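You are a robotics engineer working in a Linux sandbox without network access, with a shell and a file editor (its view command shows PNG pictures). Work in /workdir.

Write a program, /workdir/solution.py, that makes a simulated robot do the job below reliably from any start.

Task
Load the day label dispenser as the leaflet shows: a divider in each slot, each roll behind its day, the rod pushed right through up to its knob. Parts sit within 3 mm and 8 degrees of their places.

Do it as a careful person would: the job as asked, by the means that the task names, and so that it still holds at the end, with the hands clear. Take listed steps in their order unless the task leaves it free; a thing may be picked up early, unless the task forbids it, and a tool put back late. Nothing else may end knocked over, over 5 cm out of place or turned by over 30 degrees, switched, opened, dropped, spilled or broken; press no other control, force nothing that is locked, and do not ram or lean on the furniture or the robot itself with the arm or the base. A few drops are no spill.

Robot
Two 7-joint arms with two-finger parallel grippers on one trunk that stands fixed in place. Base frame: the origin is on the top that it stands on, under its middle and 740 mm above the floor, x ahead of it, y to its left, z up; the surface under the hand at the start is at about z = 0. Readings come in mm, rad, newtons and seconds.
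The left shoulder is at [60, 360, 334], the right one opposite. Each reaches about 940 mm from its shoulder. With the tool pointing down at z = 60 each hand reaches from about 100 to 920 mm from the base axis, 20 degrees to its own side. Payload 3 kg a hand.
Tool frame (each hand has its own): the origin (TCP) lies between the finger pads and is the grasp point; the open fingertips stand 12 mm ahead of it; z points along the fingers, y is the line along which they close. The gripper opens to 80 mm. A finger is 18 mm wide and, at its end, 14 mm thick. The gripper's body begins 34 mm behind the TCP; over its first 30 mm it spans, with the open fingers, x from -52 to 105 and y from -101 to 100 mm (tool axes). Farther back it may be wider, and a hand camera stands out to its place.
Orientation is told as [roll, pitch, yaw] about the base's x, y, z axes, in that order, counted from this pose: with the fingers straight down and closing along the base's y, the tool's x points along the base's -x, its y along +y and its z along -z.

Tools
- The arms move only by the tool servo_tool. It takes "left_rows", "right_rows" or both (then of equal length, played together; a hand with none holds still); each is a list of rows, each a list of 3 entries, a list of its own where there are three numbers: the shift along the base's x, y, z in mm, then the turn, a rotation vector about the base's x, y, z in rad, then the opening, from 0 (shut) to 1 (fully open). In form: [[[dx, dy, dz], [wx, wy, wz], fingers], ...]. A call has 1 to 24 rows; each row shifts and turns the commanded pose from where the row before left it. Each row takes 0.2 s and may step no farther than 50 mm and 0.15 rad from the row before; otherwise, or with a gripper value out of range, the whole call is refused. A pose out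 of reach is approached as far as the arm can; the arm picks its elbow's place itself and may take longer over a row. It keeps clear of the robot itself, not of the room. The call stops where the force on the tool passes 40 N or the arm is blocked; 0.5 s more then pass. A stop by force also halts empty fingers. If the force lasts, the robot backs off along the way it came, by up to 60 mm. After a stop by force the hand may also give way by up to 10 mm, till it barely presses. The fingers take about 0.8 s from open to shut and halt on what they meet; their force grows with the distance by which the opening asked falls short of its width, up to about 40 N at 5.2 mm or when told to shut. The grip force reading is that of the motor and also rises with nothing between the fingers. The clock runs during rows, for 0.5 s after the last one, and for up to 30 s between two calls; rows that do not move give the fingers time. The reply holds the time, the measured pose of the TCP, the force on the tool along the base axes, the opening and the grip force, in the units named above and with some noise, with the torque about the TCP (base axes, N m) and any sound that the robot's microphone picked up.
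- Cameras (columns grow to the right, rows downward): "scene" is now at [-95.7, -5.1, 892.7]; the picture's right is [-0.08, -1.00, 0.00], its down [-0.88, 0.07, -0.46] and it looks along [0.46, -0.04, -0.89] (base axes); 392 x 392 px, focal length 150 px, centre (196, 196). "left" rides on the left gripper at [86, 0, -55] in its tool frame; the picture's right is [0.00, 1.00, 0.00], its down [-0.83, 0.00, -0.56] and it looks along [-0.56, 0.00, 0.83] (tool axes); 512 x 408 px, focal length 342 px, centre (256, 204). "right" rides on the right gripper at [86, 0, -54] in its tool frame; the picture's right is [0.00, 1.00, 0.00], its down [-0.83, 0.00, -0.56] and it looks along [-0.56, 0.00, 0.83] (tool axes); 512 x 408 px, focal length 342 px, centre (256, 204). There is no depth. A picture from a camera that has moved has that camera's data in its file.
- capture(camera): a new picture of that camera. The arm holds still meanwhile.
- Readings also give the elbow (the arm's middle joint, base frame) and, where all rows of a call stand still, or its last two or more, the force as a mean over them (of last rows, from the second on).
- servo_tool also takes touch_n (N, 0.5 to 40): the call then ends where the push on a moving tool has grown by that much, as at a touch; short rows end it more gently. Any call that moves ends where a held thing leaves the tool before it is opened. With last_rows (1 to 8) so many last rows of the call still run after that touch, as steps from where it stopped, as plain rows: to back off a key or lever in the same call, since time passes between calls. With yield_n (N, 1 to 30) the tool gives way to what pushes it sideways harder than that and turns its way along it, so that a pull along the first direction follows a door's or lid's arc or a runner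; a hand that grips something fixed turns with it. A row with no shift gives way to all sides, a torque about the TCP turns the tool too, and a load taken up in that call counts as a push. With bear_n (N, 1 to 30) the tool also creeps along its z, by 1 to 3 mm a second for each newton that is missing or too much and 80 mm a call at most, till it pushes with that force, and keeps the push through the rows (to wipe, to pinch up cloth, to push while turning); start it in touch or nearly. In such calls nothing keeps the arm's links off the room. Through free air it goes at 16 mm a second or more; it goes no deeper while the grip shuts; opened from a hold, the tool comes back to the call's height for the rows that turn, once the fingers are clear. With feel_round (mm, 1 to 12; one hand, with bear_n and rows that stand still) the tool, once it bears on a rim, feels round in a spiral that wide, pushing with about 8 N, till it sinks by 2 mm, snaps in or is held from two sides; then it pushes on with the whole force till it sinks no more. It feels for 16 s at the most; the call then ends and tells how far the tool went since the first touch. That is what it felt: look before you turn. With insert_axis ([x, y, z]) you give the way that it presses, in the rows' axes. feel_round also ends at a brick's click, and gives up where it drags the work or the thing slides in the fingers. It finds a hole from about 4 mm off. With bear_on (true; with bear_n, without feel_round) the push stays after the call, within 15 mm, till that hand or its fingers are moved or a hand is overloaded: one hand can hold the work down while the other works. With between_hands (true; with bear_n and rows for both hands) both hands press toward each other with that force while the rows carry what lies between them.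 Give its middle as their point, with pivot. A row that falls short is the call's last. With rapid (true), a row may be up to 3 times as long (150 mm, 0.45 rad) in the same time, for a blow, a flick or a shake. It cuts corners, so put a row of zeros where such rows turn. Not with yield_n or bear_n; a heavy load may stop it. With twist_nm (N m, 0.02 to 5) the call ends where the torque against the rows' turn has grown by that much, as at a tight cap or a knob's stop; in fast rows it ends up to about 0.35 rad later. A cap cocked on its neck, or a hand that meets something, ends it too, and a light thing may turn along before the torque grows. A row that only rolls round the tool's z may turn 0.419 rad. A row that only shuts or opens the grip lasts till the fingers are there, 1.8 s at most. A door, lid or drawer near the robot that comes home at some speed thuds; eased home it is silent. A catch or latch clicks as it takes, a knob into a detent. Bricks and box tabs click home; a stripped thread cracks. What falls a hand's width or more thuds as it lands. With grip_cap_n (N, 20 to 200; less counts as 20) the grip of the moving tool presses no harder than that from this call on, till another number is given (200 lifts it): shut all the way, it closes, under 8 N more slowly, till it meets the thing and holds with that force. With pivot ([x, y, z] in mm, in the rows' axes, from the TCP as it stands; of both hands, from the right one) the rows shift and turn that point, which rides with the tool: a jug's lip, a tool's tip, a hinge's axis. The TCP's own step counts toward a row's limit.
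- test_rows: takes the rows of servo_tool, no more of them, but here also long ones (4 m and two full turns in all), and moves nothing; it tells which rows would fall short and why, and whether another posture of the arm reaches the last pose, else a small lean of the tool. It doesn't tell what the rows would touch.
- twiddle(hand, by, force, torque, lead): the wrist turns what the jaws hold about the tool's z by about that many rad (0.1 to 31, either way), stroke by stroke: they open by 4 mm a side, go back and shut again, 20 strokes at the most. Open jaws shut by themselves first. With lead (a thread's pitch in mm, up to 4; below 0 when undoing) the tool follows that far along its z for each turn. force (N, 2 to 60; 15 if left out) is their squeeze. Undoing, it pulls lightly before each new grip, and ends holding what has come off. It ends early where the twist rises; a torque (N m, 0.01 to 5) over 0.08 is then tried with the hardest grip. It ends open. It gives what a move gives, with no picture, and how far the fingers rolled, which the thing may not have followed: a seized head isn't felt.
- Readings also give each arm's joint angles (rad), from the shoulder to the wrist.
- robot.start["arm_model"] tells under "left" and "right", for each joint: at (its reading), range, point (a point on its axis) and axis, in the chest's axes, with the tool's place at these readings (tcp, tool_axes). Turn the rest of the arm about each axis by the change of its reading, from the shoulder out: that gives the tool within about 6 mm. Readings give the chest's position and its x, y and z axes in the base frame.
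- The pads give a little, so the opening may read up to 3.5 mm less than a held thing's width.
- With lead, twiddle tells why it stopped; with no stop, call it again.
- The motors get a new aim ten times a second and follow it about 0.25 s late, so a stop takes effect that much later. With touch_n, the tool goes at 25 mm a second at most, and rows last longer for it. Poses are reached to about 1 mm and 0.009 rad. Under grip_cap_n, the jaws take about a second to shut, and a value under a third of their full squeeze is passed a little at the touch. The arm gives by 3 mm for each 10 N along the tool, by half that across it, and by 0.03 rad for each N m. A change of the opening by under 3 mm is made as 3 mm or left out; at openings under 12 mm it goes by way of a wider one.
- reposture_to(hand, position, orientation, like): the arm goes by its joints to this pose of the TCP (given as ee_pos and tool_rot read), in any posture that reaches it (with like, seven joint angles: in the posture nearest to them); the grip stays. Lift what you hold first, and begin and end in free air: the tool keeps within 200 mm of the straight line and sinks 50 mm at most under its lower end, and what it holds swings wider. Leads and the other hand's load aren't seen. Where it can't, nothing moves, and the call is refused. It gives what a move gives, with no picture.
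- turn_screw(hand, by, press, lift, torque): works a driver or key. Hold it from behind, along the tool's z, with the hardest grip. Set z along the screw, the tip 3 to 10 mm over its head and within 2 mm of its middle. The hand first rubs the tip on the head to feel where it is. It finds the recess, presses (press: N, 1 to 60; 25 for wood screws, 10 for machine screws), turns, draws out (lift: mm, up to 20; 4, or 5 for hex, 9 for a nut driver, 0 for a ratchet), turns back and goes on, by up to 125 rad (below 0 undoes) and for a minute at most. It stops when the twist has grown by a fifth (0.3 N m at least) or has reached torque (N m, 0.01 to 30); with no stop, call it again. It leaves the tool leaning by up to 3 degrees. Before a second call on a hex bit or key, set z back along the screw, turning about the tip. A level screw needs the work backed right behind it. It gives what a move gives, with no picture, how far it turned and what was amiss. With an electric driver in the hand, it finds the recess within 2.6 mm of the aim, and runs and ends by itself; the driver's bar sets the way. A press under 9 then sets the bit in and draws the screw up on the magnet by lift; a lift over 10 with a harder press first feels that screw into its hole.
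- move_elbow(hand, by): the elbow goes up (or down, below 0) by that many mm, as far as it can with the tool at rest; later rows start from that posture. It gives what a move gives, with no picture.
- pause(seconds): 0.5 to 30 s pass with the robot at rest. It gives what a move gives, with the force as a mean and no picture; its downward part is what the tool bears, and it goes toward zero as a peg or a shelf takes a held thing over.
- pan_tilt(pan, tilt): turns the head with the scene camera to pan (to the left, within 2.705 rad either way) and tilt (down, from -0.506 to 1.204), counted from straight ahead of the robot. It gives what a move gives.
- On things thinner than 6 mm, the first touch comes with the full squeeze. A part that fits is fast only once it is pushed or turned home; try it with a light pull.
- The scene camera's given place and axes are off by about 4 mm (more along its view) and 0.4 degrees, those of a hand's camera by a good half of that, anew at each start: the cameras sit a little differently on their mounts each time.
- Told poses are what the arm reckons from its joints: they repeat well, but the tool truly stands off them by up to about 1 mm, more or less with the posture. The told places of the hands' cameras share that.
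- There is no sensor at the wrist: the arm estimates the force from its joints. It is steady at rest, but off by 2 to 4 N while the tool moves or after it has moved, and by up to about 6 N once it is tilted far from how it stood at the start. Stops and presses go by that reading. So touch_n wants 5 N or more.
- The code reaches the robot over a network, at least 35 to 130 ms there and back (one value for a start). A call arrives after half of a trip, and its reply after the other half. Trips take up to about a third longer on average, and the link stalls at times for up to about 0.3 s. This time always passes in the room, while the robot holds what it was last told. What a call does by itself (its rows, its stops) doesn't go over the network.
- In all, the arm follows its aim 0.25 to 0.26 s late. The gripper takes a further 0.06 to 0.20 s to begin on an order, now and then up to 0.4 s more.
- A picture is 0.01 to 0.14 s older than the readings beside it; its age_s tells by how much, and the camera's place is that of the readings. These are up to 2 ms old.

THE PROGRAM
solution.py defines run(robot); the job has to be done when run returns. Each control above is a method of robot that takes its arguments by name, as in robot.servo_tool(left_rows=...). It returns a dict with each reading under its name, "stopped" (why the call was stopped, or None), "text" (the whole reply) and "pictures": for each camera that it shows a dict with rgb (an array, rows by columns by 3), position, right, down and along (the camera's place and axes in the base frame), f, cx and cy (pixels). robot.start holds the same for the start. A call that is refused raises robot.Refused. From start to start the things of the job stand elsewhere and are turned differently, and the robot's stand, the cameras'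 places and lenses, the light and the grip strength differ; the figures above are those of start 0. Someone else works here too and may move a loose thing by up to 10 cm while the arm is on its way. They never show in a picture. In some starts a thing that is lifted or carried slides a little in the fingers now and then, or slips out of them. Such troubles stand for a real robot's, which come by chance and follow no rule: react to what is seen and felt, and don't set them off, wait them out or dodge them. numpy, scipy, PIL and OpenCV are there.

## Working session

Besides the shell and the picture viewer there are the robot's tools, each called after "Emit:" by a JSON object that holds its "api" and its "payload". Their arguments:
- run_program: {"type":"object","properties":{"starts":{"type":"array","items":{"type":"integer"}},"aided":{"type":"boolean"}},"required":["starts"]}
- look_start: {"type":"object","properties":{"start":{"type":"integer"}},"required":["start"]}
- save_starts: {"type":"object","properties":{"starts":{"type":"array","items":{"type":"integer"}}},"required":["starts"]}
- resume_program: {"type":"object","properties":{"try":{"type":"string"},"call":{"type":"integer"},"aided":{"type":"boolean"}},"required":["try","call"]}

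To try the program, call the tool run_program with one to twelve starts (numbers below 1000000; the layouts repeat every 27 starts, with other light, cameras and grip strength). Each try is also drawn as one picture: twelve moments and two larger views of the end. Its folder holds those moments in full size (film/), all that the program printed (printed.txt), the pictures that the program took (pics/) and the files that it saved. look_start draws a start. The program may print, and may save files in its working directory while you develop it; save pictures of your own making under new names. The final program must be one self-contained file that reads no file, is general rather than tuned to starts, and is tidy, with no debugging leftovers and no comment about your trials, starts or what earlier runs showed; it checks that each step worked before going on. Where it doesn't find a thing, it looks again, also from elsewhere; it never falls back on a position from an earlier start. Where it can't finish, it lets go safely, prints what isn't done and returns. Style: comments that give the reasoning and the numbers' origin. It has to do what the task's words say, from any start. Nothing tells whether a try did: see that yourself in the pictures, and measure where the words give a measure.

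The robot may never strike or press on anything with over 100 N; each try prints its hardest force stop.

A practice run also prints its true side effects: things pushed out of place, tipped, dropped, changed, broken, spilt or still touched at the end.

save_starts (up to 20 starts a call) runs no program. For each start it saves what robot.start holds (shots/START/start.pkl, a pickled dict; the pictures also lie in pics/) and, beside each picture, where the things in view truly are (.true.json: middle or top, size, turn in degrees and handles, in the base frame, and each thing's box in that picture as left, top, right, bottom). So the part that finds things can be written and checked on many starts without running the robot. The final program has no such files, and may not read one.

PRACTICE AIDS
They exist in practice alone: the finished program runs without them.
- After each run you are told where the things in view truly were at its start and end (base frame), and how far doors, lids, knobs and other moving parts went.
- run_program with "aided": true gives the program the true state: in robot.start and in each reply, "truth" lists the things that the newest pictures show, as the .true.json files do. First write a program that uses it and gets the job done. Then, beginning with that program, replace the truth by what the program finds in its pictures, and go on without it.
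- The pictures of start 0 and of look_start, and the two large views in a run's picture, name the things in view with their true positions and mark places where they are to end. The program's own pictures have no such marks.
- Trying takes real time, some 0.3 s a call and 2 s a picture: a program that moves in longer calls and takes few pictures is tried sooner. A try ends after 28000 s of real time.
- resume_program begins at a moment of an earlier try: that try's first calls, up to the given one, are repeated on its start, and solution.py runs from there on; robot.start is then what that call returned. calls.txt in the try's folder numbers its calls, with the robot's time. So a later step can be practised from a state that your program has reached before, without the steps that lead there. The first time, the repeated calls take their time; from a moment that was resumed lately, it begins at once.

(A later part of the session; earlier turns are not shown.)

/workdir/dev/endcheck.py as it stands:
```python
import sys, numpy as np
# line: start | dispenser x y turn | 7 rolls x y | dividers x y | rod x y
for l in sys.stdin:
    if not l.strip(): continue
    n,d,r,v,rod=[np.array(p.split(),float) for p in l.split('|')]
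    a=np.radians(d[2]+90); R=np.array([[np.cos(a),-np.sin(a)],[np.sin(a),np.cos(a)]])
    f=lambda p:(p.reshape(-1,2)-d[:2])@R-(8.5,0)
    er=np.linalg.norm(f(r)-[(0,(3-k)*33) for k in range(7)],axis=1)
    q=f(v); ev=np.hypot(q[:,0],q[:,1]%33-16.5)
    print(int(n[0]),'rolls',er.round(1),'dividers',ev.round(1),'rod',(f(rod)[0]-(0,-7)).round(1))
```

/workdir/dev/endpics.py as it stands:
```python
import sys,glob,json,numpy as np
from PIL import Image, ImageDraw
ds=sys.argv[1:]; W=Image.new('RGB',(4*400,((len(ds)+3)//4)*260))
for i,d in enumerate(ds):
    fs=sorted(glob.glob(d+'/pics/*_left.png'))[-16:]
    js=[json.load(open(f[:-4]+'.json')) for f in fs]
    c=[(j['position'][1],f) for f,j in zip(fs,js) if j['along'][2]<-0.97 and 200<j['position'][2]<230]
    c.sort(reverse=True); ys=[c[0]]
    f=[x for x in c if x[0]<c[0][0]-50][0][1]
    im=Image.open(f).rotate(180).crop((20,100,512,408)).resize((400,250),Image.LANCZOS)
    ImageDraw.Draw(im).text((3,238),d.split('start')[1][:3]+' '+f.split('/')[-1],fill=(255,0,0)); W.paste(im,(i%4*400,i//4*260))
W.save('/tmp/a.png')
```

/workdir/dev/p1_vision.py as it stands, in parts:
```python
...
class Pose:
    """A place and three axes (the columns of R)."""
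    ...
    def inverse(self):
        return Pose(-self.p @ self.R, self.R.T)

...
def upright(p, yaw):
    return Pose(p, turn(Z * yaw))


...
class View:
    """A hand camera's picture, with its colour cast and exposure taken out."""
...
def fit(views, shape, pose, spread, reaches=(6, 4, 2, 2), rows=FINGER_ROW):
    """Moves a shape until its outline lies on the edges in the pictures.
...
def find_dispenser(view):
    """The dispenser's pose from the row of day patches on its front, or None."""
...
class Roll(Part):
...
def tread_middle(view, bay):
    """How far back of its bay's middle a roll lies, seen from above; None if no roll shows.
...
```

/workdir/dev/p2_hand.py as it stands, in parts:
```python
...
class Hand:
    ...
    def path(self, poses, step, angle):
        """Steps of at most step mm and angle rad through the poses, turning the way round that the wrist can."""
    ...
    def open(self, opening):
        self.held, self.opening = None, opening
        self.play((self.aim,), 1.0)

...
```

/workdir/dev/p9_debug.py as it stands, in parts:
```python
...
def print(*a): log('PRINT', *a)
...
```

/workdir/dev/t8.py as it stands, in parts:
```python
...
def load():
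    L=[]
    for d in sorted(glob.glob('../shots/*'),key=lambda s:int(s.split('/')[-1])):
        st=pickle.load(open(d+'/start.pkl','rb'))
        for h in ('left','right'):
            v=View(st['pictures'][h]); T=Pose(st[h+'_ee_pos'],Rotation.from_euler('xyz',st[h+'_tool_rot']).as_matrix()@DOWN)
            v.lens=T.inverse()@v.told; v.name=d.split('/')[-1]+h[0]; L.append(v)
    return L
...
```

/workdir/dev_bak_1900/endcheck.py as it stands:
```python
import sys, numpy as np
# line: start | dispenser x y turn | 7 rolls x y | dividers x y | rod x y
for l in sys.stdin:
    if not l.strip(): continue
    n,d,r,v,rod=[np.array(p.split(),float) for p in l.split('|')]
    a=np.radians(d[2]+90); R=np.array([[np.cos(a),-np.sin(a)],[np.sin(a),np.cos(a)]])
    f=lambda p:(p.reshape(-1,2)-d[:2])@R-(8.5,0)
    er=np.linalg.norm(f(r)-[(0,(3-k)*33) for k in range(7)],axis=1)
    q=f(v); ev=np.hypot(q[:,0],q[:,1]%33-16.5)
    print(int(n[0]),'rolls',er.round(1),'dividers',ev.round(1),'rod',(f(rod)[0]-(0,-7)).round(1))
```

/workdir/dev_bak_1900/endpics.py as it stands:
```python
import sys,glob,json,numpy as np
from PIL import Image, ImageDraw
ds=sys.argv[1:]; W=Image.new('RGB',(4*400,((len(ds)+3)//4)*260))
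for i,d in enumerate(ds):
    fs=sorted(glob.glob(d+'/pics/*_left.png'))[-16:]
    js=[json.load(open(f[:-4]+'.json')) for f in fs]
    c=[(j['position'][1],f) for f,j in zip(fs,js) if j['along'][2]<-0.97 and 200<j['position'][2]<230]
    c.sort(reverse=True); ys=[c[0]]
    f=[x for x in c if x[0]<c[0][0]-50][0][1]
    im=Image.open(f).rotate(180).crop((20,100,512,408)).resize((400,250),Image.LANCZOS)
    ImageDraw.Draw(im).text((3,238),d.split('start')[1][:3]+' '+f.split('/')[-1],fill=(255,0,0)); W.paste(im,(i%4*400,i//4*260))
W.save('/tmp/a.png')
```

```bash
cd /workdir; cmp solution.py final_v2.py && echo same; python dev/endcheck.py <<'E'
324|374 -77 -88|380 24 381 -10 382 -43 383 -76 382 -109 385 -143 386 -176|383 -93 385 -159 382 -60 385 -126|382 -83
325|333 -83 -99|355 13 353 -20 344 -52 340 -85 335 -118 331 -151 326 -182|338 -101 329 -166 344 -69 333 -133|340 -92
326|304 -98 -94|322 0 319 -33 316 -66 312 -98 310 -132 308 -164 305 -198|311 -115 306 -181 313 -83 309 -148|312 -106
330|279 -83 -99|305 13 298 -19 293 -52 288 -85 282 -117 278 -150 269 -182|290 -69 274 -166 284 -101 279 -133|285 -91
333|377 -99 -97|399 -3 395 -36 390 -69 384 -101 379 -133 375 -166 373 -199|387 -84 374 -182 383 -117 379 -149|384 -108
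335|369 18 -97|390 115 386 82 382 48 378 17 372 -16 369 -48 366 -81|379 33 367 -65 375 0 371 -32|377 10
339|349 -6 -92|362 92 360 58 359 25 358 -6 355 -40 355 -73 351 -106|356 -23 355 -56 357 10 353 -89|357 -14
342|358 -73 -88|364 26 364 -8 365 -40 367 -74 368 -105 368 -139 370 -172|366 -90 369 -155 365 -57 367 -123|367 -80
343|367 11 -101|394 106 387 73 382 41 375 10 369 -23 363 -55 357 -88|372 -7 365 -39 379 26 359 -71|373 3
344|356 -89 -107|392 3 382 -27 373 -60 365 -92 354 -124 344 -155 336 -187|368 -75 350 -138 359 -107 340 -170|362 -98
346|349 -73 -92|361 26 361 -8 358 -40 357 -74 358 -106 356 -139 354 -172|358 -90 355 -156 359 -57 356 -122|358 -80
348|341 -82 -99|365 14 360 -18 355 -51 350 -83 344 -116 339 -148 332 -181|352 -68 341 -132 346 -100 335 -165|347 -91
E
python dev/endpics.py runs/067_*/
```

```text
same
324 rolls [2.  1.1 1.  0.9 1.8 0.4 0.4] dividers [0.2 0.4 0.2 0.8] rod [-0.7  0.7]
325 rolls [1.9 1.5 2.6 1.5 1.6 1.5 0.1] dividers [0.9 0.5 1.  0.7] rod [-0.2 -0.8]
326 rolls [2.6 1.9 1.3 0.8 0.5 0.4 0.9] dividers [0.3 0.7 1.1 0. ] rod [ 0.  -0.4]
330 rolls [2.2 0.3 0.5 0.9 0.2 1.  2.9] dividers [1.  0.5 0.9 0.7] rod [-1.3  0. ]
333 rolls [1.9 2.1 1.8 1.7 2.4 2.4 0.8] dividers [0.6 1.4 0.7 0.4] rod [-0.5 -1.1]
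335 rolls [0.5 0.7 1.8 0.6 1.4 0.7 0.7] dividers [0.6 0.4 0.7 0.4] rod [0.4 0. ]
339 rolls [1.2 1.7 1.7 0.6 1.5 0.8 3.1] dividers [0.9 0.8 1.1 1.6] rod [-0.2 -0.7]
342 rolls [1.  1.3 0.4 1.4 0.8 0.9 0.4] dividers [1.3 0.4 1.2 1.5] rod [ 0.3 -0.3]
343 rolls [0.6 1.5 0.9 0.7 0.  0.5 0.6] dividers [0.3 0.9 0.7 0.9] rod [-1.1  0.3]
344 rolls [1.1 2.  0.8 1.  1.1 0.9 1.2] dividers [1.2 0.9 0.4 0.4] rod [-0.1  0.1]
346 rolls [0.4 1.4 0.7 0.9 1.7 0.8 0.2] dividers [1.1 0.5 0.9 0.8] rod [0.7 0.3]
348 rolls [0.5 0.3 0.5 0.7 0.2 0.5 1.9] dividers [1.  0.7 0.9 1.5] rod [-1.2 -1. ]
```

View /tmp/a.png

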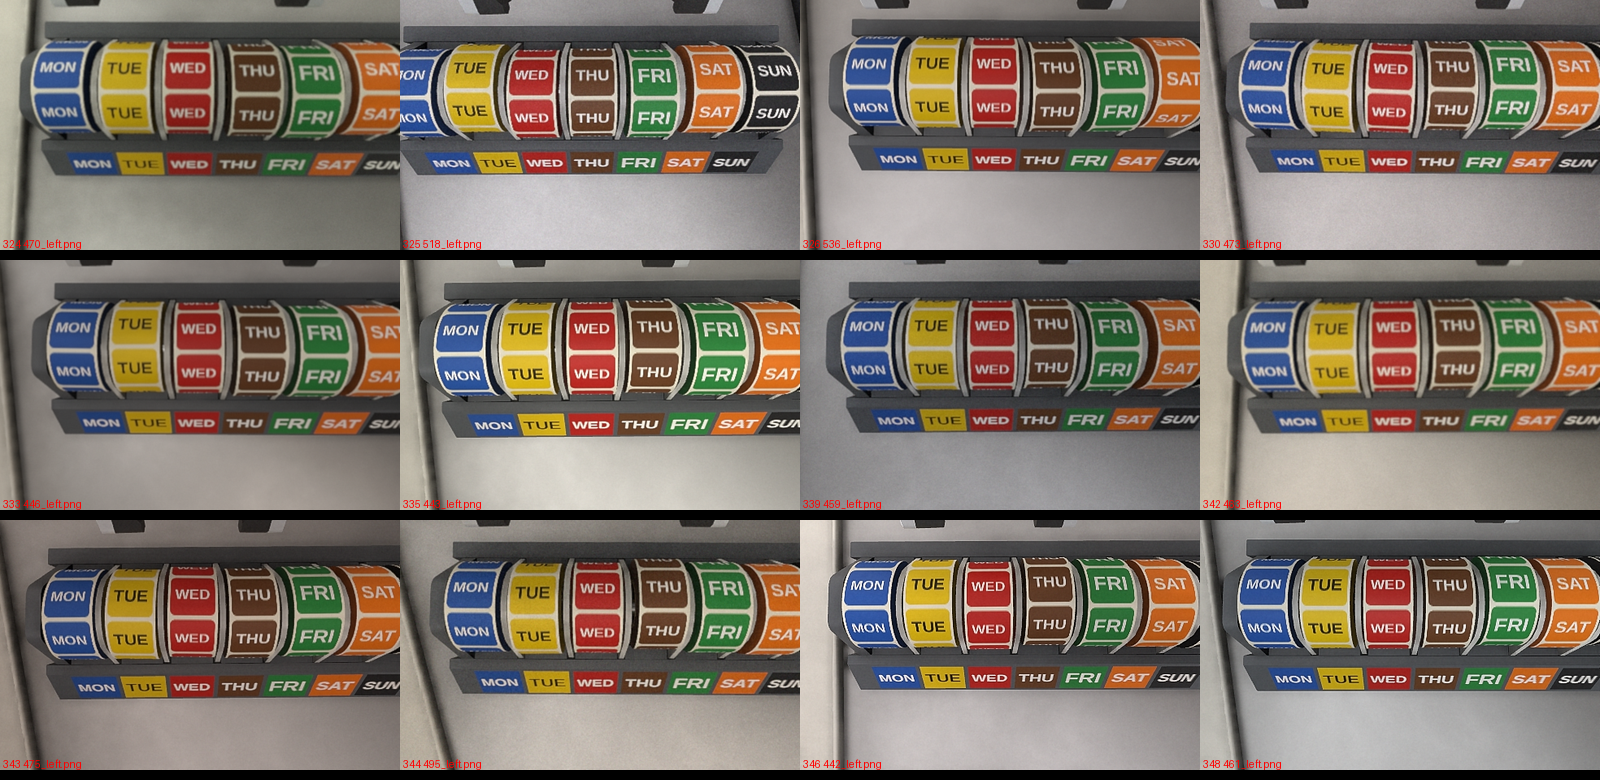

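```bash
cd /workdir; cat > /tmp/t6.py <<'E'
import sys,glob,json; sys.path.insert(0,'/workdir')
import numpy as np, solution as S
from PIL import Image
from scipy.optimize import least_squares
cases={339:((349,-6,-92),[(356,-23),(355,-56),(357,10),(353,-89)],(357,-14),(351,-106),6),
       330:((279,-83,-99),[(290,-69),(274,-166),(284,-101),(279,-133)],(285,-91),(269,-182),6),
       326:((304,-98,-94),[],None,(322,0),0), 325:((333,-83,-99),[],None,(344,-52),2)}
for n,(d,divs,rod,roll,day) in cases.items():
    D=S.upright((d[0],d[1],0),np.radians(d[2]+90))@S.Pose((8.5,0,0))
    for f in sorted(glob.glob(f'runs/067_start{n}/pics/*_left.png'))[-22:]:
        j=json.load(open(f[:-4]+'.json')); j['rgb']=np.array(Image.open(f).convert('RGB'))
        if j['along'][2]>-0.97 or not 200<j['position'][2]<230 or abs(D.inverse()(j['position'])[1]-(3-day)*33)>12: continue
        v=S.View(j); P=S.find_dispenser(v)
        bay=P@S.Pose((0,(3-day)*33,45)); pose,sh=S.fit([v],S.Roll(day).shape,bay,(3,3,0,0,0,0.1),(6,3,2))
        yaw=np.degrees(P.yaw)-90
        E=S.upright((d[0],d[1],0),P.yaw)@S.Pose((8.5,0,0))
        print(n,f[-12:],'yaw seen %.2f'%yaw,'| picture: fit',(bay.inverse()@pose).p.round(1),'tread',S.tread_middle(v,bay),'| truth with that yaw',(E.inverse()((*roll,0))[:2]-(0,(3-day)*33)).round(1))
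E
python /tmp/t6.py
```

```text
339 395_left.png yaw seen -92.52 | picture: fit [ 0.7 -0.6  0. ] tread 1.0 | truth with that yaw [-2.1 -0.8]
339 480_left.png yaw seen -92.51 | picture: fit [ 0.9 -1.3  0. ] tread 1.375 | truth with that yaw [-2.1 -0.8]
339 492_left.png yaw seen -92.50 | picture: fit [2.  0.9 0. ] tread 2.375 | truth with that yaw [-2.1 -0.8]
339 505_left.png yaw seen -92.47 | picture: fit [ 2.1 -0.2  0. ] tread 2.625 | truth with that yaw [-2.2 -0.8]
339 518_left.png yaw seen -92.50 | picture: fit [ 0.1 -0.5  0. ] tread -2.25 | truth with that yaw [-2.1 -0.8]
330 377_left.png yaw seen -105.09 | picture: fit [ 1.  -0.7  0. ] tread 1.25 | truth with that yaw [7.6 0.8]
330 494_left.png yaw seen -99.51 | picture: fit [ 1.7 -0.3  0. ] tread 2.0 | truth with that yaw [-2.  -0.3]
330 507_left.png yaw seen -99.42 | picture: fit [ 1.  -0.3  0. ] tread -1.5 | truth with that yaw [-2.2 -0.3]
326 494_left.png yaw seen -94.66 | picture: fit [1.3 0.  0. ] tread 2.5 | truth with that yaw [1.5 0.1]
326 506_left.png yaw seen -94.67 | picture: fit [1.9 0.4 0. ] tread 2.5 | truth with that yaw [1.5 0.1]
326 519_left.png yaw seen -94.68 | picture: fit [0.1 0.1 0. ] tread -2.125 | truth with that yaw [1.4 0.1]
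326 531_left.png yaw seen -94.66 | picture: fit [ 1.2 -0.   0. ] tread 2.0 | truth with that yaw [1.5 0.1]
325 478_left.png yaw seen -99.00 | picture: fit [ 0.9 -0.5  0. ] tread -2.125 | truth with that yaw [-2.5 -0.7]
325 491_left.png yaw seen -98.99 | picture: fit [-1.7 -0.3  0. ] tread -2.375 | truth with that yaw [-2.5 -0.7]
325 504_left.png yaw seen -99.05 | picture: fit [ 0.3 -0.2  0. ] tread -2.375 | truth with that yaw [-2.5 -0.7]
325 516_left.png yaw seen -99.04 | picture: fit [-2.2 -0.4  0. ] tread -2.375 | truth with that yaw [-2.5 -0.7]
```

```bash
cd /workdir; cmp solution.py final_v2.py && echo "unchanged since the last 12 tries"; grep -n -i -E "\blog\(|truth|debug|pickle|\bopen\(['\"]|\btrial|start [0-9]|earlier run|TODO" solution.py; grep -n "^import\|^from" solution.py; awk 'length>120' solution.py | wc -l; cat runs/067_*/printed.txt | sort | uniq -c
```

```text
unchanged since the last 12 tries
8:import contextlib
9:import itertools
11:import cv2
12:import numpy as np
13:from scipy.optimize import least_squares
14:from scipy.spatial import ConvexHull
15:from scipy.spatial.transform import Rotation
0
     12 The dispenser is loaded.
      1 Trouble: the fingers missed the part.
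      3 Trouble: the part slipped out of the fingers.
```

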